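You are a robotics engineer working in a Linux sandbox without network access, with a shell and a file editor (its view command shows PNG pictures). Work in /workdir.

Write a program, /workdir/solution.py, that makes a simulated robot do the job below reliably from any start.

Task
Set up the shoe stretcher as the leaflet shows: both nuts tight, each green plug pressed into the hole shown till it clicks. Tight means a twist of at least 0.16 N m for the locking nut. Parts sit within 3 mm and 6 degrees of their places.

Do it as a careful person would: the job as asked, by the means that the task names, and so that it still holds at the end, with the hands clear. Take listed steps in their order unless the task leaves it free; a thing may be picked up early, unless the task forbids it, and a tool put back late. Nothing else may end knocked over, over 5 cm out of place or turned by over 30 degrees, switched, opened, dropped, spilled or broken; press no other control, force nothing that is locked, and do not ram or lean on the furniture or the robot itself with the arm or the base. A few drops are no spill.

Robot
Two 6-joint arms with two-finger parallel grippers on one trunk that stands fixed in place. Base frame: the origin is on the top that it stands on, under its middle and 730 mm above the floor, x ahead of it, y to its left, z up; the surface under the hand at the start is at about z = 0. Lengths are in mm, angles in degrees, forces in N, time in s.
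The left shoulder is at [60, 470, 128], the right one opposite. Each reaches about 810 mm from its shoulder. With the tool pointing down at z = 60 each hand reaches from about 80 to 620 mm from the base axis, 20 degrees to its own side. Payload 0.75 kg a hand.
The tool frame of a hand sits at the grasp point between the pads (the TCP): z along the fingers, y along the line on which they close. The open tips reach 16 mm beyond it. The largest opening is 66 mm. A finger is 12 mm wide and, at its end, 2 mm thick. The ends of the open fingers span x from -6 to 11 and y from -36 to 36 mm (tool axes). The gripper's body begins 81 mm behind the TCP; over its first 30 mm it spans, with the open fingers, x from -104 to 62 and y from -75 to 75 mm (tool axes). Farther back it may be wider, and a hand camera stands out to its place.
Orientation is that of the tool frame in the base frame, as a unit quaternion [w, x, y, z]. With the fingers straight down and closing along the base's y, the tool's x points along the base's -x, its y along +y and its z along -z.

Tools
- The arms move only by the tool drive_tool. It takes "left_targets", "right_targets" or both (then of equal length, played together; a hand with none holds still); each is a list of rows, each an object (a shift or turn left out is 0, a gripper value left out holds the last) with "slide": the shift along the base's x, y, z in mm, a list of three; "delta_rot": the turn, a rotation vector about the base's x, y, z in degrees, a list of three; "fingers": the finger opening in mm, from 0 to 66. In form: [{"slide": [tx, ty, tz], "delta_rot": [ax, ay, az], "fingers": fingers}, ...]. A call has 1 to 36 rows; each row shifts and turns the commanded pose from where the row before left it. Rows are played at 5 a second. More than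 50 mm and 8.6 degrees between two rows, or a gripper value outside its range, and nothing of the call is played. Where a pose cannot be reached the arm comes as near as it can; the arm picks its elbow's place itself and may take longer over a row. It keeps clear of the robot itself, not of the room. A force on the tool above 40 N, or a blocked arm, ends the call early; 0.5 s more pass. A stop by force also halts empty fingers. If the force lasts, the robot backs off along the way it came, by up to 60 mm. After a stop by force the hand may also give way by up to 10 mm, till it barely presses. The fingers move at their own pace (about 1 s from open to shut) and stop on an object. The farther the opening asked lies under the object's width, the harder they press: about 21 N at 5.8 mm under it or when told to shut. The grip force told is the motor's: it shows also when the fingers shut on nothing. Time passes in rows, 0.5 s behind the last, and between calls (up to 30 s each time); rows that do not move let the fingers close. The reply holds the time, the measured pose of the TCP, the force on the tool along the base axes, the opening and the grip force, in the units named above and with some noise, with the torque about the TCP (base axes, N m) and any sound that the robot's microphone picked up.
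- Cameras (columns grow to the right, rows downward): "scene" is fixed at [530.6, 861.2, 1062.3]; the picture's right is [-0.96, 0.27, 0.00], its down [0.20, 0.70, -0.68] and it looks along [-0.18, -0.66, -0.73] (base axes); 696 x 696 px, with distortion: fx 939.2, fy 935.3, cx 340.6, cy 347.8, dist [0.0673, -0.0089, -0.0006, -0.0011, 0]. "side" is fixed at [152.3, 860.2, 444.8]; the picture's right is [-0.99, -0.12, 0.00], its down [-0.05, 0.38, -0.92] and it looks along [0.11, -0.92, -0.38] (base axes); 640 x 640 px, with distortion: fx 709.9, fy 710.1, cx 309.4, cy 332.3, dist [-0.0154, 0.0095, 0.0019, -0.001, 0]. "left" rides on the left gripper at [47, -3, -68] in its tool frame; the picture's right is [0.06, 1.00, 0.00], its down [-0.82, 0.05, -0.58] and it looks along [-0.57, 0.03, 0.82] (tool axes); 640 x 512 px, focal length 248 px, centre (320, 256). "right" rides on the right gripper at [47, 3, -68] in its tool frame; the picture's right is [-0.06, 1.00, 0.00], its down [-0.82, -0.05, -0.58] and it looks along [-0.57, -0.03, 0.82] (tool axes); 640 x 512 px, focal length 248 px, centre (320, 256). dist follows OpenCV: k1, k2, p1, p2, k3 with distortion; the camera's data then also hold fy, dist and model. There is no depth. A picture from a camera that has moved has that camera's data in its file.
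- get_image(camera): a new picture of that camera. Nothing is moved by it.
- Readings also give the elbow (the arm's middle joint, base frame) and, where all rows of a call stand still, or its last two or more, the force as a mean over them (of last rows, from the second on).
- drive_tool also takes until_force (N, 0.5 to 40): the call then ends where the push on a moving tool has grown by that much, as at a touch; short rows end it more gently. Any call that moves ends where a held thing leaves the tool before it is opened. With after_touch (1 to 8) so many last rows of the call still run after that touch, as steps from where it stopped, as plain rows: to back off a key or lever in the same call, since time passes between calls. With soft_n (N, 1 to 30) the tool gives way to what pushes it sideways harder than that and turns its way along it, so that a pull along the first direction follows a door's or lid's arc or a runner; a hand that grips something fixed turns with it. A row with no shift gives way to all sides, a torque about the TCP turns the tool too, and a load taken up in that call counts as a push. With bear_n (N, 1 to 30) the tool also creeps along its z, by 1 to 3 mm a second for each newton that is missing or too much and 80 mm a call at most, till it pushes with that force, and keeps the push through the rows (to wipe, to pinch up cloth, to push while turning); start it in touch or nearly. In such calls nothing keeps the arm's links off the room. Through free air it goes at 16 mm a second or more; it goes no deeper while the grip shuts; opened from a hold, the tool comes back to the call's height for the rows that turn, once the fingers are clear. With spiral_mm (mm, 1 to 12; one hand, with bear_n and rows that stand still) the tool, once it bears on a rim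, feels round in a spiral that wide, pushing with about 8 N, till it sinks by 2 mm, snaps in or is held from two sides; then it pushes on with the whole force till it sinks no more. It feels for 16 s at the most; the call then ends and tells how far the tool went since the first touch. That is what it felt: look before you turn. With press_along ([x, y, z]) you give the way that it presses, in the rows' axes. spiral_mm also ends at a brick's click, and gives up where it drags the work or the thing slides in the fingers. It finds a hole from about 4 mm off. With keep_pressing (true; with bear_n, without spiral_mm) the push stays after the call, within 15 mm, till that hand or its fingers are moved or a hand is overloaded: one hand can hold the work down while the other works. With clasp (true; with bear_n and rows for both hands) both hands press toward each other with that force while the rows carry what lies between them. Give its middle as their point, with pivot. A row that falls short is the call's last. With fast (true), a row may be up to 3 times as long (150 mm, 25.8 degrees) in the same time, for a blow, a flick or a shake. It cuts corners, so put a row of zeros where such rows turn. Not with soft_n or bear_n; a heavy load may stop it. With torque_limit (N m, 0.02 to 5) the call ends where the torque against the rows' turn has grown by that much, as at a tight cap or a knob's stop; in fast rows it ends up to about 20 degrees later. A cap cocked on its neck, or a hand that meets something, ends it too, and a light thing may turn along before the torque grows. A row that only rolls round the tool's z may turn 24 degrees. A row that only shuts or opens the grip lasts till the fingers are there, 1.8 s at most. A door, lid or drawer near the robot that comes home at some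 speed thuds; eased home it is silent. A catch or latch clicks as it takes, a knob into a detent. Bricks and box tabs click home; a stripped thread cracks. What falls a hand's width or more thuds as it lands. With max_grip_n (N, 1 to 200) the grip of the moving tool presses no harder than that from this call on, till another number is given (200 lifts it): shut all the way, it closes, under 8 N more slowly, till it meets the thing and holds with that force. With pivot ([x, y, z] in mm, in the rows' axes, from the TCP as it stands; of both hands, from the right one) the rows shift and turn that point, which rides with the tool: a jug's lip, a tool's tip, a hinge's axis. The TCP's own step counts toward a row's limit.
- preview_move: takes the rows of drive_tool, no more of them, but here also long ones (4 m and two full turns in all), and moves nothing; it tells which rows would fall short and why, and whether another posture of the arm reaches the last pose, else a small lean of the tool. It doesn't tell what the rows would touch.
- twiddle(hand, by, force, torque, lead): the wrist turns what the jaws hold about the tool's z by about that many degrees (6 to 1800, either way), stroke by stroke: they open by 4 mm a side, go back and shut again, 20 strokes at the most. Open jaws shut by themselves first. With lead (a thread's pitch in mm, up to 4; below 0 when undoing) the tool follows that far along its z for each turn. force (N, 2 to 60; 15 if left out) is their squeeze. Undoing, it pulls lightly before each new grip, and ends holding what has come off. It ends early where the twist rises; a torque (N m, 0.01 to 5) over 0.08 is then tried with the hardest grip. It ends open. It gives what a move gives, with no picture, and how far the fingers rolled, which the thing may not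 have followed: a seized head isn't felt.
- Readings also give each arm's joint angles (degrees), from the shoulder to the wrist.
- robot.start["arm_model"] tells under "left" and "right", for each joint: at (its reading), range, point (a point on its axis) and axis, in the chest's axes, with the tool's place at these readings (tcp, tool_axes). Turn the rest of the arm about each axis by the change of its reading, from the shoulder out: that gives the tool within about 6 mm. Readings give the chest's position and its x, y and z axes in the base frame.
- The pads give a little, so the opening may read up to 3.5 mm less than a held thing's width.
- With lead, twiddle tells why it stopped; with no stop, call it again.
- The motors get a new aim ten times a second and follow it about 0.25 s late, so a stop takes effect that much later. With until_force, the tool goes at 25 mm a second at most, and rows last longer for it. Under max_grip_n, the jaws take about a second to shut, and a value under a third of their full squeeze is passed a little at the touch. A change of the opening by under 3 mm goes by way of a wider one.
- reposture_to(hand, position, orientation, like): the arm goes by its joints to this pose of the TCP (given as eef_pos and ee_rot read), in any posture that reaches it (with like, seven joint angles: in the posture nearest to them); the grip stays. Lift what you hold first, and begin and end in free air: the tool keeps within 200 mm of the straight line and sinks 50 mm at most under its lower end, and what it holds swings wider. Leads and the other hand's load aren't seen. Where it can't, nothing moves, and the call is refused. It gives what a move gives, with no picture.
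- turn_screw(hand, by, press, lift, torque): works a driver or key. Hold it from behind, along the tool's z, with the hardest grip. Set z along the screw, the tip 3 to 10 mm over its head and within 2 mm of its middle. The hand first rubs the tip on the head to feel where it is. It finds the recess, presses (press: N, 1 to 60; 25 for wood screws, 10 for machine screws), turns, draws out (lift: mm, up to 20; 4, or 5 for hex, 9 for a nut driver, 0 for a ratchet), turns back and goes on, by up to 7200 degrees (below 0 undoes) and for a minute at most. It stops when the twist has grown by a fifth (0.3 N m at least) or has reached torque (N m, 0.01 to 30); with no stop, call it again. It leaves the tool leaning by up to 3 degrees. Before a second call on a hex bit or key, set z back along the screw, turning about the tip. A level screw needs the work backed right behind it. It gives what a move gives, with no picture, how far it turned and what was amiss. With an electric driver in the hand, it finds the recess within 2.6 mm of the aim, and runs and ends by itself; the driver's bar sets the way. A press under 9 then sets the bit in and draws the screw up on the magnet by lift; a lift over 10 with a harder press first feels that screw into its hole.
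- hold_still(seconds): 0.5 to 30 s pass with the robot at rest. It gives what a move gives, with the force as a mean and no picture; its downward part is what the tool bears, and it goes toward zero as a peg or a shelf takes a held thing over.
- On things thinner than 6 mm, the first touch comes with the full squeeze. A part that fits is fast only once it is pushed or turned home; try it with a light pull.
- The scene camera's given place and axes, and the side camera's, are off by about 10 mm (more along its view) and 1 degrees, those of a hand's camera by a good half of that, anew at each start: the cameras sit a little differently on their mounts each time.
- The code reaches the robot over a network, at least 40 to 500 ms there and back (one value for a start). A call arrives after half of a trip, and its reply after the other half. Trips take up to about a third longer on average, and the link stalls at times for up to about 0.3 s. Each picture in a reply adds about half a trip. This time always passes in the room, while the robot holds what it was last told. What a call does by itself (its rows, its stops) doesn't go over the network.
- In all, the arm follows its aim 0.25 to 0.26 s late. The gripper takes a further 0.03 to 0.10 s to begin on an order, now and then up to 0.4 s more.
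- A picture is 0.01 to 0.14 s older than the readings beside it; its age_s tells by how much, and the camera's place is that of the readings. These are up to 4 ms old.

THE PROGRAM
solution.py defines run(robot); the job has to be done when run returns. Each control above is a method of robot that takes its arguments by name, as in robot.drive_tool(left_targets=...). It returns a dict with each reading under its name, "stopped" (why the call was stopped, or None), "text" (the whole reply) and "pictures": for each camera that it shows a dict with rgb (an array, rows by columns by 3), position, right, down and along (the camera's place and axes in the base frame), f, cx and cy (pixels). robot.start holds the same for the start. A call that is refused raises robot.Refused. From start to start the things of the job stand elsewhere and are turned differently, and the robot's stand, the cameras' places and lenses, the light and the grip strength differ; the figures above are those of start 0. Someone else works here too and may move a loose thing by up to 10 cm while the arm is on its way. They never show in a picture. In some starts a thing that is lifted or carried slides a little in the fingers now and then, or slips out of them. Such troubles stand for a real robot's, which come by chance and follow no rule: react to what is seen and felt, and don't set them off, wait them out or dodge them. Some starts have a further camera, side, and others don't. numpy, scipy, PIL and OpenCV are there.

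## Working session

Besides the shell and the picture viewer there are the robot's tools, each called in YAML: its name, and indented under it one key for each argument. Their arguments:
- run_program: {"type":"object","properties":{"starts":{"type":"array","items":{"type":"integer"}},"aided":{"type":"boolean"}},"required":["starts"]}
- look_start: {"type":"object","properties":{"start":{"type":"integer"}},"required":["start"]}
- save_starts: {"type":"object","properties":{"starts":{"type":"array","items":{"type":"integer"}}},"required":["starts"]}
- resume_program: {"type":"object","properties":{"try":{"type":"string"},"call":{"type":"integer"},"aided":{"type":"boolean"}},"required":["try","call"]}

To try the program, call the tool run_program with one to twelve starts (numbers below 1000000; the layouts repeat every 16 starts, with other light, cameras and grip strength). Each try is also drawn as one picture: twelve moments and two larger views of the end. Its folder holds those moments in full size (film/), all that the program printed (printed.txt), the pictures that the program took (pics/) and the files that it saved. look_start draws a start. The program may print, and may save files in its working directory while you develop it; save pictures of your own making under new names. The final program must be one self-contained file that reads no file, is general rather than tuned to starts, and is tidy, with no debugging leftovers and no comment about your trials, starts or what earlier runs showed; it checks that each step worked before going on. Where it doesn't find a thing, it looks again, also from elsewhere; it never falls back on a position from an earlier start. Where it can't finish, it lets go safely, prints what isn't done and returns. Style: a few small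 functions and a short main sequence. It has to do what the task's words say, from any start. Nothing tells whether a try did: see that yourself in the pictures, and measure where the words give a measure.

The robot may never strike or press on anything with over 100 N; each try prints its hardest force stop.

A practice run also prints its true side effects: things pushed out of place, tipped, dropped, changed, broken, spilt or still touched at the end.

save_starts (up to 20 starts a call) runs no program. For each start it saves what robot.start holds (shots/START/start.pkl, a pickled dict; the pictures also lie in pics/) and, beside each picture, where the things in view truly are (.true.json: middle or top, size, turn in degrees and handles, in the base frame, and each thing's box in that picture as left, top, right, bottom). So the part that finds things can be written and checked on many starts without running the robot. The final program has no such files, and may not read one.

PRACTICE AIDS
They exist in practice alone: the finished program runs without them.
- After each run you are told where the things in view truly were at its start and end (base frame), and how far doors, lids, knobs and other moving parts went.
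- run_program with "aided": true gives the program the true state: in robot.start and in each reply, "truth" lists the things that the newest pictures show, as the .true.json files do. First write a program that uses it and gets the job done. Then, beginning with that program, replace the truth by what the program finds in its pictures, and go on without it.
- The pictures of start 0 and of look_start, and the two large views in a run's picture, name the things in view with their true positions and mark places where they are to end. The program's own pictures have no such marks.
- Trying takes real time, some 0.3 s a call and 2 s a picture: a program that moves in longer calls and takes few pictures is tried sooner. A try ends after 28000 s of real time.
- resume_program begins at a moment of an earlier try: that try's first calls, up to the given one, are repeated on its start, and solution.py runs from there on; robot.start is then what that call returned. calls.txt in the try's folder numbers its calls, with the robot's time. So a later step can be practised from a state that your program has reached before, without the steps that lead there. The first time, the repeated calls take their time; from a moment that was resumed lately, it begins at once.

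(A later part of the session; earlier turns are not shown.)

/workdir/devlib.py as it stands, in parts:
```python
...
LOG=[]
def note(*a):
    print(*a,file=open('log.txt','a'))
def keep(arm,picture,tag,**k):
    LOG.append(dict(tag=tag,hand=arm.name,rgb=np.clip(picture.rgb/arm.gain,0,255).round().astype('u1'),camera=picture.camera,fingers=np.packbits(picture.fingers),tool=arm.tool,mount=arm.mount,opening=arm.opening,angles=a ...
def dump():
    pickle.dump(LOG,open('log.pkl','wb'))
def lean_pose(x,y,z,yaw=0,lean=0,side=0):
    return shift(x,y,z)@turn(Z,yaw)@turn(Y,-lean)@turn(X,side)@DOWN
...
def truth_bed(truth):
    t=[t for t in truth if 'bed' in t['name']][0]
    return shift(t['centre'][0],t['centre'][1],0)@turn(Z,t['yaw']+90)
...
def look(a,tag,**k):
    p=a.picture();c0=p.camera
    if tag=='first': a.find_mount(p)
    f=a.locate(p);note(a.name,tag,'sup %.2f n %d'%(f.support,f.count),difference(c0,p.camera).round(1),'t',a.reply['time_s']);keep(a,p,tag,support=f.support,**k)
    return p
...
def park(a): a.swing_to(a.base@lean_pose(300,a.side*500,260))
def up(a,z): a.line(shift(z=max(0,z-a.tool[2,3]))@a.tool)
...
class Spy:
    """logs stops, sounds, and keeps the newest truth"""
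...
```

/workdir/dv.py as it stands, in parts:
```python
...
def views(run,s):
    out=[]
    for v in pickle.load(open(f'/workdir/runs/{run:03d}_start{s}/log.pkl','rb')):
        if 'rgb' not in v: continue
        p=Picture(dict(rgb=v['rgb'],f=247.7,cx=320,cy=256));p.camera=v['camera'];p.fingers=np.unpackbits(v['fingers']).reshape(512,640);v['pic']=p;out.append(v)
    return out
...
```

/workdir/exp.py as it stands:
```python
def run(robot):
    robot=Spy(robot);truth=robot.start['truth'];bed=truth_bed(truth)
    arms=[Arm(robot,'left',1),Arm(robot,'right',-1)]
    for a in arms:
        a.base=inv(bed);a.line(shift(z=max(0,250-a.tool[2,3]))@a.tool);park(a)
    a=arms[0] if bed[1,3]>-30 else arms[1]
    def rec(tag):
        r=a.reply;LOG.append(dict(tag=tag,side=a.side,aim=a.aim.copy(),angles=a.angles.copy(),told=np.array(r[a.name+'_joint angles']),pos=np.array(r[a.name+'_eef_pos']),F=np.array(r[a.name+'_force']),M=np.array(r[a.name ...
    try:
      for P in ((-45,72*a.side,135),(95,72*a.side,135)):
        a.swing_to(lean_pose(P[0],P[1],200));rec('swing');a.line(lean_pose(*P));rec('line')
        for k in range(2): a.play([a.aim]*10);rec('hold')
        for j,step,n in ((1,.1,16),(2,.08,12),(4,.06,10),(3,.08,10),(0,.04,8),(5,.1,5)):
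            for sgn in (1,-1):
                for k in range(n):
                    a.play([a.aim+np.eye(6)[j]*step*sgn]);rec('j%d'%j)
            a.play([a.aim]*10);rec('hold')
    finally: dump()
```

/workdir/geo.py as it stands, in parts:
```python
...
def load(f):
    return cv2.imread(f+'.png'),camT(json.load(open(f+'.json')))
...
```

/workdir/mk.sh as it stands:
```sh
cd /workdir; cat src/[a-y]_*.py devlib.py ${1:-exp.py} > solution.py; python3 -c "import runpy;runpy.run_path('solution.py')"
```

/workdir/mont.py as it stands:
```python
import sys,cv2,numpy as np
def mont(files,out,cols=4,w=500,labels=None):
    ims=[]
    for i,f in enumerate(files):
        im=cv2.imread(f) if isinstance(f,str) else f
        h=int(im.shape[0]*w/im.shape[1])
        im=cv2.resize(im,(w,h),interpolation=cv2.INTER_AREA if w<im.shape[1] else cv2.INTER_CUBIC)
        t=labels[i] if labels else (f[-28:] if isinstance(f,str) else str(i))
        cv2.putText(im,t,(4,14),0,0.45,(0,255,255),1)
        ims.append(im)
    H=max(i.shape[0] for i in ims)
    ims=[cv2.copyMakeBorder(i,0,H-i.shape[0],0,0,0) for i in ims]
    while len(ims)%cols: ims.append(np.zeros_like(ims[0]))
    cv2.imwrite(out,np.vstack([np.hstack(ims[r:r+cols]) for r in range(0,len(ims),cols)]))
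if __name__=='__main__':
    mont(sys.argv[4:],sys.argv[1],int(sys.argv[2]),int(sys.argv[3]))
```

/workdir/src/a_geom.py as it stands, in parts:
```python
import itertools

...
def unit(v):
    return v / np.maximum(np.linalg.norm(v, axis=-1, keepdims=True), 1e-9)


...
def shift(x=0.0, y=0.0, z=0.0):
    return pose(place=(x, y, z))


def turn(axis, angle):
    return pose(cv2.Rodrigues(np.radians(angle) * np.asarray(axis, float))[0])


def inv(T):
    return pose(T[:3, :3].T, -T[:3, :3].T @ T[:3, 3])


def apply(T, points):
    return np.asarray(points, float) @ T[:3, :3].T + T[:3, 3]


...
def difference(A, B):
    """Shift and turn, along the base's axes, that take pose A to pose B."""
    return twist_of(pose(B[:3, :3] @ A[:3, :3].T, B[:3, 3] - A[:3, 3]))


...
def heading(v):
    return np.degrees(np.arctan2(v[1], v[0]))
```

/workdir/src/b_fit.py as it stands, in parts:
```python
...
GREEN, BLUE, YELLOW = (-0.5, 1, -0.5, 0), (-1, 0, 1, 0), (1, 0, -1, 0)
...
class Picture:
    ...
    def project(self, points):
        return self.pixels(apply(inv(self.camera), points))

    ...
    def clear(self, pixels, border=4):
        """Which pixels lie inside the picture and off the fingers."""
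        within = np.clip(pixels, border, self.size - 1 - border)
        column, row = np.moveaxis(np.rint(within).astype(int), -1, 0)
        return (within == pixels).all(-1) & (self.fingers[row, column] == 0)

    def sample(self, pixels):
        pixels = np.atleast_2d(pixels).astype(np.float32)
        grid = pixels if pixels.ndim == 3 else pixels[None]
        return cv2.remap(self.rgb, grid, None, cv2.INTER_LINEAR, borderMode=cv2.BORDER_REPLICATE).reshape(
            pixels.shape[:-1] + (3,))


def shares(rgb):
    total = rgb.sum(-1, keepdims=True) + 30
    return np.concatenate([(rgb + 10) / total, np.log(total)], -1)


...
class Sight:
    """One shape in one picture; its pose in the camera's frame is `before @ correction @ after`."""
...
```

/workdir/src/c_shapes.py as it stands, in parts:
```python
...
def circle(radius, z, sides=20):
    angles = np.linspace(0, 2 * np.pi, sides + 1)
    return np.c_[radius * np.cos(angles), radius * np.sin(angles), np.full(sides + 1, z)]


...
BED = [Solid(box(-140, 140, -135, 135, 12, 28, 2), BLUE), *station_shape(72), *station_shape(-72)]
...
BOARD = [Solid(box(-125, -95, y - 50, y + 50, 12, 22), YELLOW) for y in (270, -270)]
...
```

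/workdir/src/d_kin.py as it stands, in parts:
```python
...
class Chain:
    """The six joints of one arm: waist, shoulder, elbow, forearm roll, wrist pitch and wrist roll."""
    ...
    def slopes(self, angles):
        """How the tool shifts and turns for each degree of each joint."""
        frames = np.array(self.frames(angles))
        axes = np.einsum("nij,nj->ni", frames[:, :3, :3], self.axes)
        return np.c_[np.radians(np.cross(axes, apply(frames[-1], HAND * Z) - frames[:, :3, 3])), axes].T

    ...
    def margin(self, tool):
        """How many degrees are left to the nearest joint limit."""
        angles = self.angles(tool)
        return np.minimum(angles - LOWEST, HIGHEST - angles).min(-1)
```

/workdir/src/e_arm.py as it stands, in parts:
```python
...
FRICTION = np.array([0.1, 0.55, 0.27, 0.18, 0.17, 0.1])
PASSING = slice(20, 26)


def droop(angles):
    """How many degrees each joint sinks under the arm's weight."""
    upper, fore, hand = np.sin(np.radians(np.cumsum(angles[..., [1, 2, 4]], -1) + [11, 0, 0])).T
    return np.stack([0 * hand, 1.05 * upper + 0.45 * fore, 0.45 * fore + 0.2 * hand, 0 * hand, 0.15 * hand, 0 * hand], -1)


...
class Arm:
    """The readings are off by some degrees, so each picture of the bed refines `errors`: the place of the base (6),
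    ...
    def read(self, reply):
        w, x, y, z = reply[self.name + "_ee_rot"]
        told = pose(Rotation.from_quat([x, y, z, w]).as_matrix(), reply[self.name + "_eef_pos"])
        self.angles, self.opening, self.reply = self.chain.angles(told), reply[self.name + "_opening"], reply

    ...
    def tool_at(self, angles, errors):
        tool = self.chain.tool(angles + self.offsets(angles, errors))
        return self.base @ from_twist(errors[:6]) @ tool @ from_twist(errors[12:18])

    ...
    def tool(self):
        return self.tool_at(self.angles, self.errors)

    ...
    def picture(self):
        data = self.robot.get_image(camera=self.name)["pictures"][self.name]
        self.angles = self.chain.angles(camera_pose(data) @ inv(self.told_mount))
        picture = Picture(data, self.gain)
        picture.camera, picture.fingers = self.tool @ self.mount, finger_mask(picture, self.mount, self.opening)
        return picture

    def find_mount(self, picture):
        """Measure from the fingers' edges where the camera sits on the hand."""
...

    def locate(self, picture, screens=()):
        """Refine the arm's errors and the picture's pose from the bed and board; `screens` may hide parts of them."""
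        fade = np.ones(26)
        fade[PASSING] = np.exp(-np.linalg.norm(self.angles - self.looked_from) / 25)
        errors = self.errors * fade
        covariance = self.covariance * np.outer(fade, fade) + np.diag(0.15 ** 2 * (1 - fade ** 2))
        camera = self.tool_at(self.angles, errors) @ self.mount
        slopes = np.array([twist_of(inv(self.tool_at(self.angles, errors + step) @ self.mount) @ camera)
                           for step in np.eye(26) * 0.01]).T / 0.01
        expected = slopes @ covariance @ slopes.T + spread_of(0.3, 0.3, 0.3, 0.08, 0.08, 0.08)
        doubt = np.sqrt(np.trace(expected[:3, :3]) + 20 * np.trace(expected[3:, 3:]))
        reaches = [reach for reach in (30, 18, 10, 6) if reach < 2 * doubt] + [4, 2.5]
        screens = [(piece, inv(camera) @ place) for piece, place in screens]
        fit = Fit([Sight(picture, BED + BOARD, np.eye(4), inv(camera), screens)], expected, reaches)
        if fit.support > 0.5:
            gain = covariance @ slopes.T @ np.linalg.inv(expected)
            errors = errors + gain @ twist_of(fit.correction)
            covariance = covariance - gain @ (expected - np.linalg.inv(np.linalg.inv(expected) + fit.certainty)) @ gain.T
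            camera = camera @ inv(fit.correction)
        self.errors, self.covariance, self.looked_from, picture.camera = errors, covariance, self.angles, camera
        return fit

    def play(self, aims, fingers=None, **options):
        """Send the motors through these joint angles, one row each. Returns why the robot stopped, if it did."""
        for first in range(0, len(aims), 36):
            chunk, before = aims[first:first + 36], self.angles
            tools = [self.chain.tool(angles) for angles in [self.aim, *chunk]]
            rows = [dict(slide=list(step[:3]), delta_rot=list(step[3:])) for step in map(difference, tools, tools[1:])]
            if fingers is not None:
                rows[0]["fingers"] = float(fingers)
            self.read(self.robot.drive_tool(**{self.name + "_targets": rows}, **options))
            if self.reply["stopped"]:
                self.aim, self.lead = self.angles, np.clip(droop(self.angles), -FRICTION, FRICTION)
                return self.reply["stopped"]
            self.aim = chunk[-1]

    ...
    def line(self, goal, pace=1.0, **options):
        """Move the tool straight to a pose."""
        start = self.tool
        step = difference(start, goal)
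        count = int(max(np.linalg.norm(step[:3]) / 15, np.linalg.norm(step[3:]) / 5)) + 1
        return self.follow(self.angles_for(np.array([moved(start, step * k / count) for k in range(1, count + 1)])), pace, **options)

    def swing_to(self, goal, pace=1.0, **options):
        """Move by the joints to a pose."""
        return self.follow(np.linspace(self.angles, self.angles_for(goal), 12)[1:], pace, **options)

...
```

```bash
cd /workdir && cat > plot.py <<'E'
import cv2,numpy as np
COL=[(200,0,0),(0,0,220),(0,140,0),(0,150,200),(160,0,160),(100,100,0),(0,0,0)]
def plot(series,w=400,h=260,title='',dots=True):
    im=np.full((h,w,3),255,'u1');A=np.vstack([np.c_[x,y] for x,y in series]);lo,hi=A.min(0),A.max(0);hi=np.where(hi>lo,hi,lo+1)
    f=lambda x,y:np.c_[45+(np.array(x)-lo[0])/(hi[0]-lo[0])*(w-55),h-20-(np.array(y)-lo[1])/(hi[1]-lo[1])*(h-45)].round().astype(np.int32)
    for k in np.linspace(0,1,5):
        v=lo+(hi-lo)*k;p=f([v[0]],[v[1]])[0];cv2.line(im,(45,int(p[1])),(w-10,int(p[1])),(225,)*3);cv2.putText(im,'%.2f'%v[1],(0,int(p[1])),0,.35,(0,0,0));cv2.putText(im,'%.2f'%v[0],(int(p[0])-20,h-5),0,.35,(0,0,0))
    for (x,y),c in zip(series,COL*5):
        P=f(x,y)
        if dots!='only': cv2.polylines(im,[P],False,c,1,cv2.LINE_AA)
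        if dots:
            for p in P: cv2.circle(im,tuple(map(int,p)),2,c,-1)
    cv2.putText(im,title,(60,14),0,.45,(0,0,0));return im
E
cat > t18.py <<'E'
from dv import *
from plot import plot
ims=[]
for s in (2,10):
    L=pickle.load(open(f'runs/012_start{s}/log.pkl','rb'));c=Chain(L[0]['side'])
    for v in L:
        J=c.slopes(v['angles']);v['tau']=-(np.degrees(J[:3].T)/1000@v['F']+J[3:].T@v['M'])
    for half in (L[:len(L)//2],L[len(L)//2:]):
        print(s,half[0]['angles'].round(0))
        for v in half:
            if v['tag'] in('line','hold'): print('  ',v['tag'],'pos',v['pos'],'aim-q+droop',v['aim']-v['angles']+droop(v['angles']),'tau',v['tau'])
        if s==2:
          for j in (1,2,4,3,0):
            S=[v for v in half if v['tag']=='j%d'%j];J=c.slopes(S[0]['angles'])[:3,j];u=unit(J)
            d=np.array([v['pos']-S[0]['pos'] for v in S]);x=np.array([v['aim'][j]-S[0]['aim'][j] for v in S])
            ims.append(plot([(x,d@u),(x,np.linalg.norm(d-np.outer(d@u,u),axis=1)),(x,[v['tau'][j] for v in S])],320,240,'j%d  %.1f mm/deg'%(j,np.linalg.norm(J))))
mont(ims,'tmp/m.png',5,320)
E
python3 t18.py | head -22
```

```text
2 [59. 24. 63.  0. 94. 58.]
   line pos [305.8  67.8 136.9] aim-q+droop [-0.12  0.49  0.51  0.06 -0.41 -0.13] tau [0.37 0.97 0.89 0.09 0.09 0.  ]
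   hold pos [306.   68.1 136.3] aim-q+droop [-0.1   0.43  0.49  0.12 -0.42 -0.13] tau [-0.05  0.79  0.31 -0.06 -0.2  -0.03]
   hold pos [306.   68.3 135.8] aim-q+droop [-0.07  0.34  0.54  0.08 -0.54 -0.09] tau [-0.06  1.22  0.63 -0.02 -0.15 -0.03]
   hold pos [306.1  68.8 124.1] aim-q+droop [-0.05 -0.81  0.11  0.13 -0.14 -0.08] tau [ 0.02 -0.24  1.07  0.03  1.    0.01]
   hold pos [305.4  69.1 127.5] aim-q+droop [-0.08 -0.49  0.26  0.07 -0.51 -0.1 ] tau [-0.07 -0.12 -0.17 -0.01 -0.13  0.04]
   hold pos [305.6  69.3 128.1] aim-q+droop [-0.02 -0.39  0.21  0.01 -0.47 -0.03] tau [ 0.25 -0.15  0.16  0.15  0.1  -0.01]
   hold pos [305.4  67.9 128.9] aim-q+droop [ 0.02 -0.17  0.02 -0.35  0.1  -0.05] tau [-0.31  0.67  1.08 -0.17  0.44 -0.02]
   hold pos [304.6  67.6 129.1] aim-q+droop [-0.25 -0.14  0.01  0.06  0.06  0.07] tau [-0.33 -0.03  0.43 -0.16  0.31  0.  ]
   hold pos [304.8  68.4 129.6] aim-q+droop [-0.17 -0.12  0.07  0.03 -0.18 -0.07] tau [-0.22  0.38  0.83 -0.06  0.38  0.03]
2 [ 46.  49.  19.  -0. 112.  46.]
   line pos [445.8  65.3 136.3] aim-q+droop [ 0.08  0.97 -0.37  0.14 -0.02 -0.11] tau [-0.2  -0.56 -1.37 -0.03 -1.45  0.02]
   hold pos [445.7  65.1 136. ] aim-q+droop [ 0.06  0.96 -0.41  0.14  0.03 -0.13] tau [-0.41 -0.85 -1.5  -0.14 -1.39  0.  ]
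   hold pos [445.7  64.9 135.7] aim-q+droop [ 0.05  0.91 -0.38  0.14  0.05 -0.15] tau [-0.12 -0.16 -1.03 -0.06 -1.27 -0.01]
   hold pos [445.4  64.3 120.6] aim-q+droop [-0.   -0.89  0.14  0.1  -0.28 -0.2 ] tau [-0.26 -1.54 -0.8  -0.03  0.08  0.01]
   hold pos [445.4  64.  126.9] aim-q+droop [-0.03 -0.67  0.95  0.11 -0.82 -0.11] tau [ 0.41 -1.5  -1.39  0.14 -0.77 -0.01]
   hold pos [445.   64.4 126.8] aim-q+droop [-0.03 -0.33  0.27  0.11 -0.49 -0.11] tau [-0.21 -0.7  -0.21 -0.08  0.21 -0.01]
   hold pos [444.6  62.6 129.1] aim-q+droop [-0.02 -0.5   1.04 -0.37 -0.75  0.03] tau [ 0.18  0.55  0.96 -0.01  0.86  0.02]
   hold pos [444.4  62.7 128.8] aim-q+droop [-0.05 -0.18  0.37 -0.29 -0.32  0.02] tau [-0.44  0.38  0.87 -0.2   0.86  0.01]
   hold pos [445.   63.3 128.8] aim-q+droop [-0.03 -0.17  0.36 -0.12 -0.32 -0.04] tau [ 0.54  1.34  1.94  0.11  1.63 -0.01]
10 [54. 13. 80.  0. 88. 55.]
   line pos [ 306.7 -126.7  137.3] aim-q+droop [ 0.19  0.4   0.56 -0.01 -0.27  0.16] tau [ 0.12  1.39  1.42  0.    0.21 -0.05]
```

View /workdir/tmp/m.png

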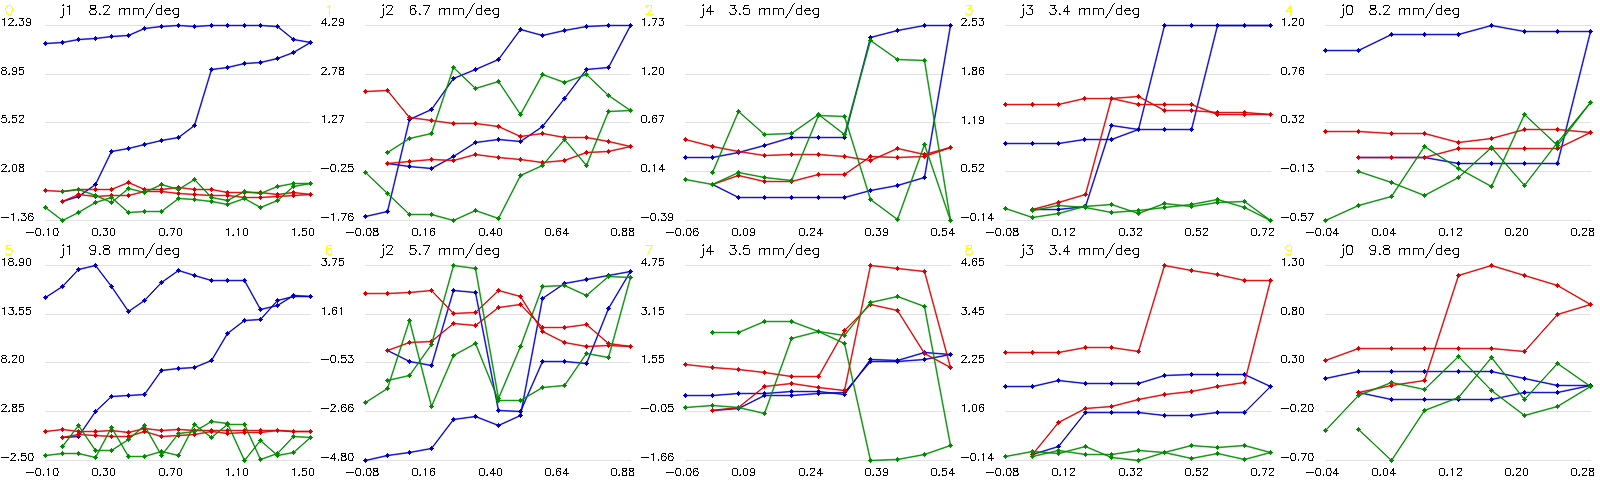

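```bash
cd /workdir && python3 - <<'E'
s=open('exp.py').read()
s=s.replace("a.play([a.aim+np.eye(6)[j]*step*sgn]);rec('j%d'%j)","q=a.aim+np.eye(6)[j]*step*sgn;a.play([q+[0,0,0,0,0,3],q]);rec('j%d'%j)")
s=s.replace("(5,.1,5)","").replace("(0,.04,8),","(0,.04,8)")
open('exp.py','w').write(s)
E
sh mk.sh && python3 mock.py 2; sed -i 's/012_start/013_start/; s/for s in (2,10)/for s in (2,)/' t18.py
```

```text
time 302.5999999999949 pics 0
```

run_program:
  starts: [2]
  aided: true

```text
start 2: the program ran to its end; ended at 276 s after 246 calls; force stops 0; side effects: none; picture: runs/013_start2/film.png
truly, at the start (base frame, mm): long pale toe block middle [380.0, 183.0, 38.0], turned -90.0 degrees; short pale toe block middle [390.0, 262.0, 38.0], turned -90.0 degrees; pale heel block middle [412.0, 350.0, 32.0], turned -90.0 degrees; long dark toe block middle [380.0, -193.0, 38.0], turned -90.0 degrees; short dark toe block middle [390.0, -272.0, 38.0], turned -90.0 degrees; dark heel block middle [412.0, -360.0, 32.0], turned -90.0 degrees; bunion plug middle [148.0, 259.0, 11.0], turned 152.0 degrees; bunion plug middle [154.0, 77.0, 11.0], turned 34.0 degrees; locking nut middle [208.0, 224.0, 20.0], turned 4.0 degrees; bunion plug middle [238.0, -347.0, 23.0], turned 122.0 degrees; bunion plug middle [293.0, -350.0, 23.0], turned 70.0 degrees; locking nut middle [142.0, -192.0, 8.0], turned -130.0 degrees; shoe stretcher bed middle [350.0, -5.0, 53.0], turned -90.0 degrees; cream work board middle [350.0, -5.0, 12.0], turned -90.0 degrees; shoe stretcher leaflet middle [620.0, 90.0, 133.0], turned -90.0 degrees
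truly, at the end (base frame, mm): long pale toe block middle [380.0, 183.0, 38.0], turned -90.0 degrees; short pale toe block middle [390.0, 262.0, 38.0], turned -90.0 degrees; pale heel block middle [412.0, 350.0, 32.0], turned -90.0 degrees; long dark toe block middle [380.0, -193.0, 38.0], turned -90.0 degrees; short dark toe block middle [390.0, -272.0, 38.0], turned -90.0 degrees; dark heel block middle [412.0, -360.0, 32.0], turned -90.0 degrees; bunion plug middle [148.0, 259.0, 11.0], turned 152.0 degrees; bunion plug middle [154.0, 77.0, 11.0], turned 34.0 degrees; locking nut middle [208.0, 224.0, 20.0], turned 4.0 degrees; bunion plug middle [238.0, -347.0, 23.0], turned 122.0 degrees; bunion plug middle [293.0, -350.0, 23.0], turned 70.0 degrees; locking nut middle [142.0, -192.0, 8.0], turned -130.0 degrees; shoe stretcher bed middle [350.0, -5.0, 53.0], turned -90.0 degrees; cream work board middle [350.0, -5.0, 12.0], turned -90.0 degrees; shoe stretcher leaflet middle [620.0, 90.0, 133.0], turned -90.0 degrees
```

```bash
cd /workdir && python3 t18.py | cut -c1-100
```

```text
2 [59. 24. 63.  0. 94. 59.]
   line pos [306.8  67.8 136.9] aim-q+droop [-0.05  0.29  0.76  0.12 -0.55 -0.08] tau [-0.04  1.2   
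   hold pos [306.7  68.  136.3] aim-q+droop [-0.08  0.25  0.71  0.18 -0.56 -0.11] tau [-0.29  0.93  
   hold pos [306.8  68.  135.9] aim-q+droop [-0.02  0.18  0.74  0.08 -0.58 -0.04] tau [-0.16  0.84  
   hold pos [306.7  67.9 124.1] aim-q+droop [-0.03 -0.98  0.32  0.07 -0.08 -0.17] tau [-0.27 -0.73  
   hold pos [305.8  69.1 126.5] aim-q+droop [-0.03 -0.52  0.05  0.01 -0.17 -0.38] tau [-0.39 -0.08  
   hold pos [306.5  68.5 129.7] aim-q+droop [-0.01 -0.48  0.6   0.05 -0.61 -0.14] tau [ 0.32 -0.68 -
   hold pos [306.3  67.8 129.5] aim-q+droop [ 0.03 -0.31  0.29 -0.19 -0.08 -0.07] tau [-0.03 -0.04  
   hold pos [305.2  67.6 130.3] aim-q+droop [-0.1  -0.2   0.27 -0.19 -0.17 -0.31] tau [ 0.41  0.1   
2 [ 46.  51.  15.   0. 114.  47.]
   line pos [445.9  65.1 123.2] aim-q+droop [-0.18 -0.15 -0.76 -0.24  0.72 -0.52] tau [-0.16  1.76  
   hold pos [445.9  65.3 123.3] aim-q+droop [-0.16 -0.09 -0.86 -0.24  0.76 -0.51] tau [-0.53  0.76  
   hold pos [445.9  65.4 123.5] aim-q+droop [-0.16 -0.07 -0.87 -0.24  0.74 -0.5 ] tau [0.14 1.07 2.2
   hold pos [447.   66.5 121. ] aim-q+droop [-0.11 -1.02  0.46  0.08 -0.29 -0.17] tau [-0.15 -0.99  
   hold pos [447.1  66.2 126. ] aim-q+droop [-0.15 -0.85  1.1   0.17 -0.7  -0.54] tau [0.17 0.11 0.7
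   hold pos [447.1  66.2 129.4] aim-q+droop [-0.1  -0.54  1.17  0.02 -0.75 -0.05] tau [ 0.03  0.83  
   hold pos [446.3  66.1 127.7] aim-q+droop [-0.11 -0.42  0.62 -0.15 -0.48  0.02] tau [-0.15 -1.55 -
   hold pos [446.5  65.7 128.2] aim-q+droop [-0.21 -0.26  0.41  0.1  -0.19 -0.38] tau [-0.39 -0.22  
```

View /workdir/tmp/m.png

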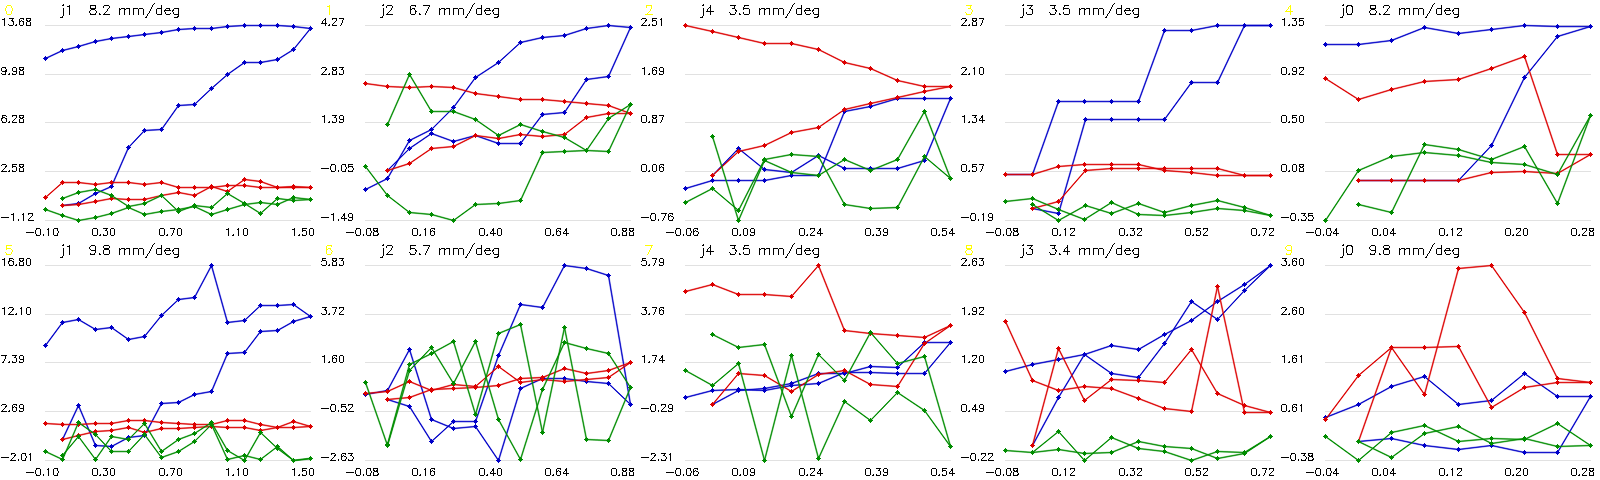

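```bash
cd /workdir && cat > exp.py <<'E'
def run(robot):
    robot=Spy(robot);truth=robot.start['truth'];bed=truth_bed(truth)
    arms=[Arm(robot,'left',1),Arm(robot,'right',-1)]
    for a in arms:
        a.base=inv(bed);a.line(shift(z=max(0,250-a.tool[2,3]))@a.tool);park(a)
    a=arms[0];rng=np.random.default_rng(1);H=shift(z=25)
    by=bed[1,3]
    try:
      for rep in range(4):
       for mode,kick in (('none',[0,0,0,0,0,0]),('wrist',[0,0,0,1,1,0]),('wrist+spin',[0,0,0,1,1,2]),('small',[0,0,0,.5,.5,2])):
        if by>-30: goal=lean_pose(-45+rng.normal()*5,80+rng.normal()*5,130)@H
        else: goal=lean_pose(95+rng.normal()*2,72+rng.normal()*2,115,-50,12)@H
        a.line(shift(z=25)@goal@inv(H));a.line(goal@inv(H),.5);E=[]
        def error_at(q): return difference(a.tool_at(q,a.errors)@H,goal)
        for k in range(6):
            e=error_at(a.angles);E.append(e[:3])
            S=np.array([(e-error_at(a.angles+st))[[0,1,5]] for st in np.eye(6)[3:]]).T
            q=a.aim+np.r_[0,0,0,np.linalg.solve(S,e[[0,1,5]])*(1 if k<2 else .7)]
            a.play([q+kick,q])
        E.append(error_at(a.angles)[:3]);D=[]
        for k in range(5):
            q=a.aim+[0,.25,0,0,0,0];a.play([q+[0,0,0,0,0,kick[5]],q]);D.append(error_at(a.angles)[:3])
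        LOG.append(dict(mode=mode,E=np.array(E),D=np.array(D),q=a.angles))
    finally: dump()
E
sh mk.sh && python3 mock.py 2
cat > t19.py <<'E'
import pickle,numpy as np,sys
np.set_printoptions(precision=1,suppress=True,linewidth=220)
for s in (2,10):
    L=pickle.load(open(f'runs/{sys.argv[1]}_start{s}/log.pkl','rb'));print(s,L[0]['q'])
    for v in sorted(L,key=lambda v:v['mode']):
        print('%-10s'%v['mode'],'xy',np.linalg.norm(v['E'][:,:2],axis=1),'z',v['E'][[0,-1],2],' down xy',np.linalg.norm(v['D'][:,:2],axis=1),'z',v['D'][:,2])
E
```

```text
time 255.59999999999658 pics 0
```

run_program:
  starts: [2,10]
  aided: true

```text
start 2: the program ran to its end; ended at 229 s after 212 calls; force stops 0; side effects: none; picture: runs/014_start2/film.png
truly, at the start (base frame, mm): long pale toe block middle [380.0, 183.0, 38.0], turned -90.0 degrees; short pale toe block middle [390.0, 262.0, 38.0], turned -90.0 degrees; pale heel block middle [412.0, 350.0, 32.0], turned -90.0 degrees; long dark toe block middle [380.0, -193.0, 38.0], turned -90.0 degrees; short dark toe block middle [390.0, -272.0, 38.0], turned -90.0 degrees; dark heel block middle [412.0, -360.0, 32.0], turned -90.0 degrees; bunion plug middle [148.0, 259.0, 11.0], turned 152.0 degrees; bunion plug middle [154.0, 77.0, 11.0], turned 34.0 degrees; locking nut middle [208.0, 224.0, 20.0], turned 4.0 degrees; bunion plug middle [238.0, -347.0, 23.0], turned 122.0 degrees; bunion plug middle [293.0, -350.0, 23.0], turned 70.0 degrees; locking nut middle [142.0, -192.0, 8.0], turned -130.0 degrees; shoe stretcher bed middle [350.0, -5.0, 53.0], turned -90.0 degrees; cream work board middle [350.0, -5.0, 12.0], turned -90.0 degrees; shoe stretcher leaflet middle [620.0, 90.0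, 133.0], turned -90.0 degrees
truly, at the end (base frame, mm): long pale toe block middle [380.0, 183.0, 38.0], turned -90.0 degrees; short pale toe block middle [390.0, 262.0, 38.0], turned -90.0 degrees; pale heel block middle [412.0, 350.0, 32.0], turned -90.0 degrees; long dark toe block middle [380.0, -193.0, 38.0], turned -90.0 degrees; short dark toe block middle [390.0, -272.0, 38.0], turned -90.0 degrees; dark heel block middle [412.0, -360.0, 32.0], turned -90.0 degrees; bunion plug middle [148.0, 259.0, 11.0], turned 152.0 degrees; bunion plug middle [154.0, 77.0, 11.0], turned 34.0 degrees; locking nut middle [208.0, 224.0, 20.0], turned 4.0 degrees; bunion plug middle [238.0, -347.0, 23.0], turned 122.0 degrees; bunion plug middle [293.0, -350.0, 23.0], turned 70.0 degrees; locking nut middle [142.0, -192.0, 8.0], turned -130.0 degrees; shoe stretcher bed middle [350.0, -5.0, 53.0], turned -90.0 degrees; cream work board middle [350.0, -5.0, 12.0], turned -90.0 degrees; shoe stretcher leaflet middle [620.0, 90.0, 133.0], turned -90.0 degrees

start 10: the program ran to its end; ended at 253 s after 212 calls; force stops 0; side effects: none; picture: runs/014_start10/film.png
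truly, at the start (base frame, mm): long pale toe block middle [380.0, 133.0, 38.0], turned -90.0 degrees; short pale toe block middle [390.0, 212.0, 38.0], turned -90.0 degrees; pale heel block middle [412.0, 300.0, 32.0], turned -90.0 degrees; long dark toe block middle [244.0, -235.0, 38.0], turned 83.0 degrees; short dark toe block middle [390.0, -322.0, 38.0], turned -90.0 degrees; dark heel block middle [412.0, -410.0, 32.0], turned -90.0 degrees; bunion plug middle [153.0, 189.0, 11.0], turned -23.0 degrees; bunion plug middle [163.0, -39.0, 11.0], turned 92.0 degrees; locking nut middle [310.0, 300.0, 20.0], turned -90.0 degrees; bunion plug middle [169.0, -75.0, 11.0], turned -158.0 degrees; bunion plug middle [279.0, -418.0, 23.0], turned -115.0 degrees; locking nut middle [489.0, -269.0, 20.0], turned 56.0 degrees; shoe stretcher bed middle [350.0, -55.0, 53.0], turned -90.0 degrees; cream work board middle [350.0, -55.0, 12.0], turned -90.0 degrees; shoe stretcher leaflet middle [630.0, -55.0, 133.0], turned -90.0 degrees
truly, at the end (base frame, mm): long pale toe block middle [380.0, 133.0, 38.0], turned -90.0 degrees; short pale toe block middle [390.0, 212.0, 38.0], turned -90.0 degrees; pale heel block middle [412.0, 300.0, 32.0], turned -90.0 degrees; long dark toe block middle [244.0, -235.0, 38.0], turned 83.0 degrees; short dark toe block middle [390.0, -322.0, 38.0], turned -90.0 degrees; dark heel block middle [412.0, -410.0, 32.0], turned -90.0 degrees; bunion plug middle [153.0, 189.0, 11.0], turned -23.0 degrees; bunion plug middle [163.0, -39.0, 11.0], turned 92.0 degrees; locking nut middle [310.0, 300.0, 20.0], turned -90.0 degrees; bunion plug middle [169.0, -75.0, 11.0], turned -158.0 degrees; bunion plug middle [279.0, -418.0, 23.0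], turned -115.0 degrees; locking nut middle [489.0, -269.0, 20.0], turned 56.0 degrees; shoe stretcher bed middle [350.0, -55.0, 53.0], turned -90.0 degrees; cream work board middle [350.0, -55.0, 12.0], turned -90.0 degrees; shoe stretcher leaflet middle [630.0, -55.0, 133.0], turned -90.0 degrees
```

```bash
cd /workdir && python3 t19.py 014
```

```text
2 [57.6 22.6 78.9  0.3 79.3 57.6]
none       xy [0.8 0.4 0.5 0.6 0.4 0.3 0.6] z [-3.1  1.2]  down xy [0.6 0.6 0.5 1.1 1.2] z [1.3 1.6 3.3 7.1 7.7]
none       xy [2.  0.5 0.5 0.5 0.5 0.5 0.5] z [-3.3 -0.6]  down xy [0.4 0.7 0.3 0.6 0.5] z [-0.3  1.2  2.6  6.4  7.7]
none       xy [2.2 1.4 1.7 1.2 0.8 0.8 0.8] z [-3.8 -0.9]  down xy [0.4 0.3 0.9 0.8 0.8] z [-0.3  3.2  4.9  5.8  7.6]
none       xy [0.7 0.5 0.9 0.5 0.6 0.6 0.6] z [-1.6 -0.7]  down xy [0.5 0.6 0.7 0.5 0.7] z [-0.7  2.1  2.6  3.3  8.6]
small      xy [2.4 1.1 0.5 1.  1.  1.  0.4] z [-3.2  0.9]  down xy [0.6 0.9 0.8 0.5 0.4] z [1.  1.7 3.6 6.4 9. ]
small      xy [0.9 0.8 0.9 1.2 1.3 0.4 0.8] z [-1.2 -0.7]  down xy [0.4 0.6 0.6 0.7 0.6] z [-0.5  2.2  3.8  6.2  9.4]
small      xy [0.3 0.7 0.4 0.2 0.8 1.5 0.7] z [-1.9 -0.3]  down xy [0.9 0.7 0.8 0.7 0.5] z [1.7 3.  4.5 6.6 8.9]
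small      xy [0.5 1.4 0.9 0.2 0.4 0.5 1.1] z [-1.1  1.7]  down xy [0.5 0.5 0.2 0.  0.2] z [ 2.1  4.   6.4 10.2 12. ]
wrist      xy [0.7 1.9 1.  2.2 0.2 1.8 1. ] z [-1.2  2.8]  down xy [0.6 1.8 1.9 1.  1.2] z [ 3.   4.   5.  10.7 10.8]
wrist      xy [1.5 1.  0.4 1.1 0.4 1.5 0.3] z [-2.5  1.6]  down xy [0.6 1.3 1.1 1.4 1.3] z [ 1.8  3.9  6.2  7.9 10.1]
wrist      xy [1.7 2.2 1.5 1.4 0.8 0.8 1.5] z [-3.6 -1. ]  down xy [0.5 0.8 0.6 0.7 1.5] z [-0.   2.1  2.8  3.3  8.1]
wrist      xy [1.5 1.2 2.2 0.8 0.7 1.1 0.6] z [-3.6 -0. ]  down xy [0.9 1.5 1.4 0.5 0.3] z [-0.   1.8  2.   6.7  7.2]
wrist+spin xy [1.8 1.6 0.8 1.5 0.4 0.2 1.2] z [-3.3  0.6]  down xy [1.  1.  0.6 0.9 0.6] z [0.9 3.2 5.5 6.9 9.4]
wrist+spin xy [1.2 0.5 0.7 1.  1.1 1.3 0.1] z [-3.9 -0.6]  down xy [0.5 0.3 0.2 0.2 0.3] z [1.1 4.3 4.3 5.9 8.3]
wrist+spin xy [2.  1.4 0.5 0.4 1.  1.  1.1] z [-2.2 -0.7]  down xy [0.5 0.4 0.3 0.7 0.5] z [-0.1  1.6  4.3  6.2  9. ]
wrist+spin xy [1.2 2.7 0.5 0.5 0.8 0.6 1.5] z [-0.2 -0.1]  down xy [1.4 1.5 1.6 1.7 1.6] z [0.4 0.8 2.5 5.3 6.8]
10 [49.4 44.5 44.1 -0.  79.9 -0.5]
none       xy [0.3 0.3 1.1 0.4 0.6 0.7 0.9] z [4.9 5. ]  down xy [1.3 1.3 1.9 1.9 1.9] z [5.2 5.  5.5 4.6 3.3]
none       xy [1.  0.4 0.3 0.9 0.9 0.6 0.7] z [5.4 4.4]  down xy [1.2 2.  2.1 1.7 1.7] z [4.  0.1 0.7 3.9 4.3]
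none       xy [2.3 0.2 0.2 0.1 1.8 1.8 0.1] z [1.2 4.2]  down xy [0.2 0.3 0.3 0.3 0.6] z [6.7 7.1 3.  4.2 5.2]
none       xy [0.9 0.9 0.7 1.1 0.7 0.9 0.9] z [5.5 3.2]  down xy [1.2 1.1 0.4 1.  2.2] z [3.1 2.8 6.3 6.9 6.9]
small      xy [0.8 0.3 0.6 1.2 1.5 0.1 1.1] z [1.7 1. ]  down xy [0.8 1.  1.2 0.5 0.5] z [0.7 4.5 3.1 3.  3.9]
small      xy [0.8 1.5 1.1 0.2 1.1 0.9 0.4] z [5.7 2.3]  down xy [1.3 1.9 2.  1.9 2.1] z [0.3 0.7 0.7 0.9 1. ]
small      xy [0.9 0.9 1.6 0.9 1.5 1.7 0.9] z [6.5 4.9]  down xy [2.1 1.5 2.4 2.1 1.2] z [6.4 5.8 5.8 5.4 4.5]
small      xy [1.1 2.1 0.6 1.3 1.4 0.3 1.6] z [2.6 3.8]  down xy [1.4 0.6 0.3 0.9 0.5] z [3.1 2.9 0.6 1.  1.5]
wrist      xy [0.8 1.8 1.7 1.1 0.7 1.  0.2] z [5.9 3.1]  down xy [0.1 0.5 0.3 0.7 1.6] z [3.8 4.8 4.8 2.4 2. ]
wrist      xy [1.3 2.2 1.9 1.8 1.6 0.4 2. ] z [2.4 4. ]  down xy [2.9 1.7 2.1 2.  2.1] z [4.5 4.5 4.3 2.1 2.1]
wrist      xy [1.9 2.5 1.3 0.6 1.1 0.7 0.2] z [6.7 7.2]  down xy [0.9 0.9 1.1 1.2 1.3] z [7.5 7.2 4.9 4.8 4.8]
wrist      xy [0.2 2.4 2.1 0.2 1.6 0.4 0.4] z [5.3 3. ]  down xy [1.9 2.5 1.7 1.9 1.7] z [1.5 2.1 5.3 5.3 5.4]
wrist+spin xy [1.3 1.4 0.4 1.  0.6 2.8 1.7] z [5.2 1.6]  down xy [2.9 1.8 1.8 2.1 1.9] z [3.1 3.  1.5 4.2 3.2]
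wrist+spin xy [2.  1.3 0.3 0.7 1.6 1.3 0.6] z [-3.4 -1.1]  down xy [1.3 1.4 0.9 0.6 0.6] z [-1.6 -0.4  0.9 -0.2  2.9]
wrist+spin xy [2.1 2.2 0.3 1.1 1.  0.5 0.6] z [ 0.  -1.5]  down xy [0.6 0.3 0.4 1.4 1.5] z [-1.2 -1.3  1.1  6.2  5. ]
wrist+spin xy [1.7 0.7 0.8 0.4 1.9 1.2 0.9] z [6.2 5.4]  down xy [2.5 1.8 2.1 2.3 2.4] z [4.3 2.1 1.8 1.8 3.1]
```

```bash
cd /workdir && tail -12 runs/011_start10/log.txt | cut -c1-220; cat > t20.py <<'E'
from dv import *
V=[v for v in views(11,10)];ims=[]
for v in V[-2:]: ims.append(v['rgb'][::-1,::-1,::-1].copy())
V=[v for v in views(11,2) if 'nudged' in v['tag']]
for v in V[:4]: ims.append(v['rgb'][::-1,::-1,::-1].copy())
mont(ims,'tmp/m.png',3,520)
E
python3 t20.py
```

```text
     truth-est [-1.13  1.45 -2.34] yaw -67.8 tilt 3 truth-goal [-1.   4.  34.7] yaw -68.0 tilt 3
  low loc 0.69 n 224 [ 0.2 -0.2  0.1  0.   0.1 -0.1] part 1.05 n 38 [ 0.1  0.  -0.1 -0.   0.1 -0. ] off [ 0.   0.4 16.2  0.2  0.3  0.1] tool-vs-cam [ 0.  -0.   0.1]
     truth-est [-0.99  1.64 -2.52] yaw -68.1 tilt 3 truth-goal [-1.   2.  13.7] yaw -68.0 tilt 3
  nudged True [-0.24  0.24 16.14  0.05  0.33  0.24]
  nudged loc 0.70 n 223 [ 0.  -0.1  0.2  0.   0.  -0. ] part 1.05 n 38 [ 0.1  0.  -0.1 -0.   0.1 -0. ] off [-0.4 -0.1 15.6  0.1  0.5  0.3] tool-vs-cam [-0.  -0.   0.1]
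     truth-est [-0.57  1.16 -1.97] yaw -68.3 tilt 2 truth-goal [-1.   1.  13.7] yaw -68.0 tilt 2
  down to 5 [0.68 0.05 9.08 0.17 0.4  0.26] open 18.6 grip 32.9 F [-0.5  0.7  5. ] 
  down to 1 [0.71 0.29 7.01 0.62 0.05 0.19] open 18.6 grip 32.7 F [ 0.6  0.3 15.5] 
  down to 0 [ 0.8  -0.13  5.48  0.74  0.26  0.17] open 18.6 grip 32.6 F [-1.2 -1.1 18. ] 
  down to -10 [ 1.22  1.39  4.33  1.19 -0.1   0.24] open 18.6 grip 32.9 F [-7.2 -9.6 37.1] 
right bunion plug after sup 0.47 n 365 [-0.1  0.2 -0.4 -0.   0.   0. ] t 748.6
  RESULT bunion plug [ 3.  11.  55.7] yaw -64.0 tilt 30
```

View /workdir/tmp/m.png

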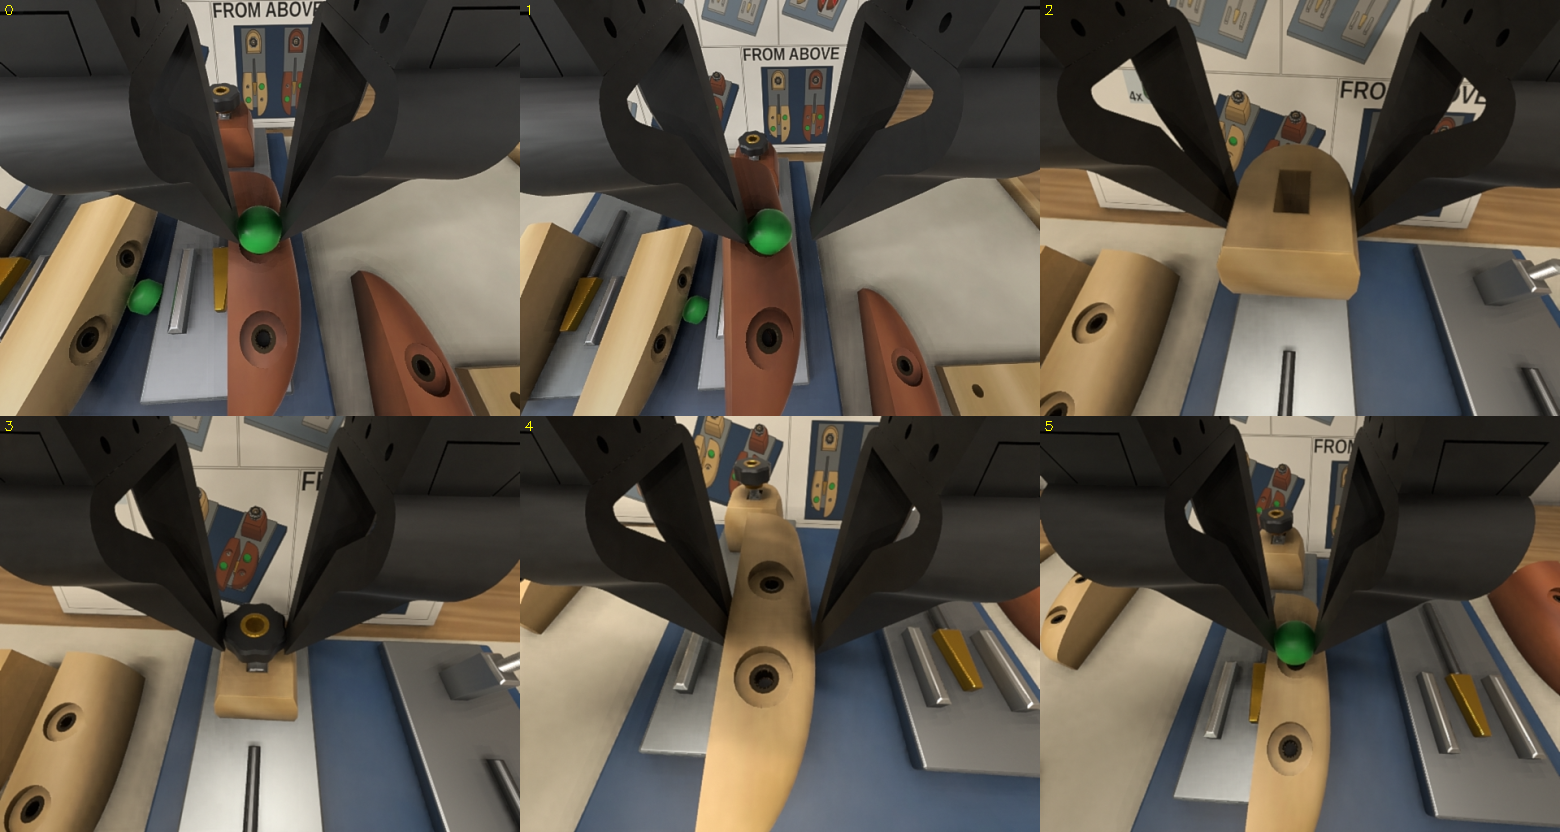

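```bash
cd /workdir
python3 - <<'E'
s=open('/workdir/src/e_arm.py').read()
old=s[s.index('    def locate(self'):s.index('        fade = np.ones(26)')]
s=s.replace(old,'''    def locate(self, picture, landmarks, screens=()):
        """Refine the arm's errors and the picture's pose from the landmarks; `screens` may hide parts of them."""
''').replace('Sight(picture, BED + BOARD, np.eye(4)','Sight(picture, landmarks, np.eye(4)')
s=s.replace('''    def play(self''','''    def find_bed(self, picture):
        """Take the bed's frame from the largest blue patch, and the camera's colours from the board around it."""
        cells = np.stack(np.meshgrid(np.arange(0, 700, 5.0), np.arange(-500, 500, 5.0), [28.0]), -1)[:, :, 0]
        pixels = picture.project(apply(self.base, cells))
        blue = np.where(picture.clear(pixels), shares(picture.sample(pixels)) @ BLUE, np.nan)
        blue = np.nan_to_num(blue - np.nanmean(blue))
        match = cv2.blur(blue, (56, 54)) - 0.5 * cv2.blur(blue, (60, 90))
        middle = cells[np.unravel_index(match.argmax(), match.shape)] * [1, 1, 0]
        guesses = []
        for yaw, x, y in itertools.product((0, -15, 15), (0, -25, 25), (0, -25, 25)):
            guess = copy.copy(self)
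            guess.base = inv(shift(*middle) @ shift(x, y) @ turn(Z, yaw))
            guesses.append((guess.locate(copy.copy(picture), BED + BOARD).support, guess.base))
            if guesses[-1][0] > 0.8:
                break
        support, base = max(guesses, key=lambda guess: guess[0])
        if support < 0.6:
            return False
        self.base = base
        self.locate(picture, BED + BOARD)
        pixels = picture.project([(x, side * y, 12) for x in range(-145, 150, 10) for y in range(150, 220, 10) for side in (1, -1)])
        colours = picture.sample(pixels[picture.clear(pixels)])
        self.gain = CREAM / np.median(colours[colours[:, 2] >= np.median(colours[:, 2])], 0)
        return True

    def play(self''')
s=s.replace('PASSING = slice(20, 26)','PASSING = slice(20, 26)\nCREAM = np.array([190, 180, 160])')
open('/workdir/src/e_arm.py','w').write(s)
s=open('/workdir/src/a_geom.py').read().replace('import itertools','import copy\nimport itertools');open('/workdir/src/a_geom.py','w').write(s)
s=open('/workdir/devlib.py').read().replace('f=a.locate(p);','f=a.locate(p,BED+BOARD);').replace("rgb=np.clip(picture.rgb/arm.gain,0,255).round().astype('u1'),","rgb=np.clip(picture.rgb/arm.gain,0,255).round().astype('u1'),gain=arm.gain,")
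open('/workdir/devlib.py','w').write(s)
s=open('/workdir/dv.py').read().replace("cx=320,cy=256));","cx=320,cy=256),v.get('gain',1.0));");open('/workdir/dv.py','w').write(s)
E
cat > exp.py <<'E'
def run(robot):
    robot=Spy(robot);truth=robot.start['truth'];bed=truth_bed(truth)
    arms=[Arm(robot,'left',1),Arm(robot,'right',-1)]
    try:
      for a in arms:
        a.line(shift(z=max(0,250-a.tool[2,3]))@a.tool);park(a)
      for a in arms:
        s=a.side
        a.swing_to(lean_pose(300,s*110,290,0,-8));p=a.picture();m=a.find_mount(p);keep(a,p,'first');t0=time.process_time()
        ok=a.find_bed(p);note(a.name,'mount %.2f'%m,'bed',ok,difference(inv(a.base),bed).round(),a.gain,'cpu %.1f'%(time.process_time()-t0))
        if not ok: a.base=inv(bed)
        for P in [(-70,s*60,170,s*50,10),(-20,s*130,160,-s*70,-10)]:
            a.swing_to(lean_pose(*P));look(a,'bed')
        for x,y in ((-140,130),(70,150),(70,390),(-140,390)):
            a.swing_to(lean_pose(x,s*y,250,0,-12));look(a,'survey',truth=robot.truth)
        for t in truth:
            if ('nut' in t['name'] or 'plug' in t['name']) and (t['centre'][1]-bed[1,3])*s>0:
                c=apply(inv(bed),t['centre']);az=heading(c-apply(a.base,a.chain.shoulder))
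                a.swing_to(shift(z=60)@a.tool);
                for k,yaw in enumerate((az-110,az,az+110)):
                    T=shift(*c[:2],0)@turn(Z,yaw)@lean_pose(-45,0,95)
                    if a.chain.margin(inv(a.base)@T)<5: continue
                    if k==0: a.swing_to(shift(z=50)@T)
                    a.line(T);look(a,'close',name=t['name'],centre=c);LOG[-1]['truth']=robot.truth
        up(a,200);park(a)
    finally:
        LOG.append(dict(bed=bed,truth=truth));dump()
E
sh mk.sh && python3 mock.py 2
```

```text
time 188.7999999999981 pics 32
```

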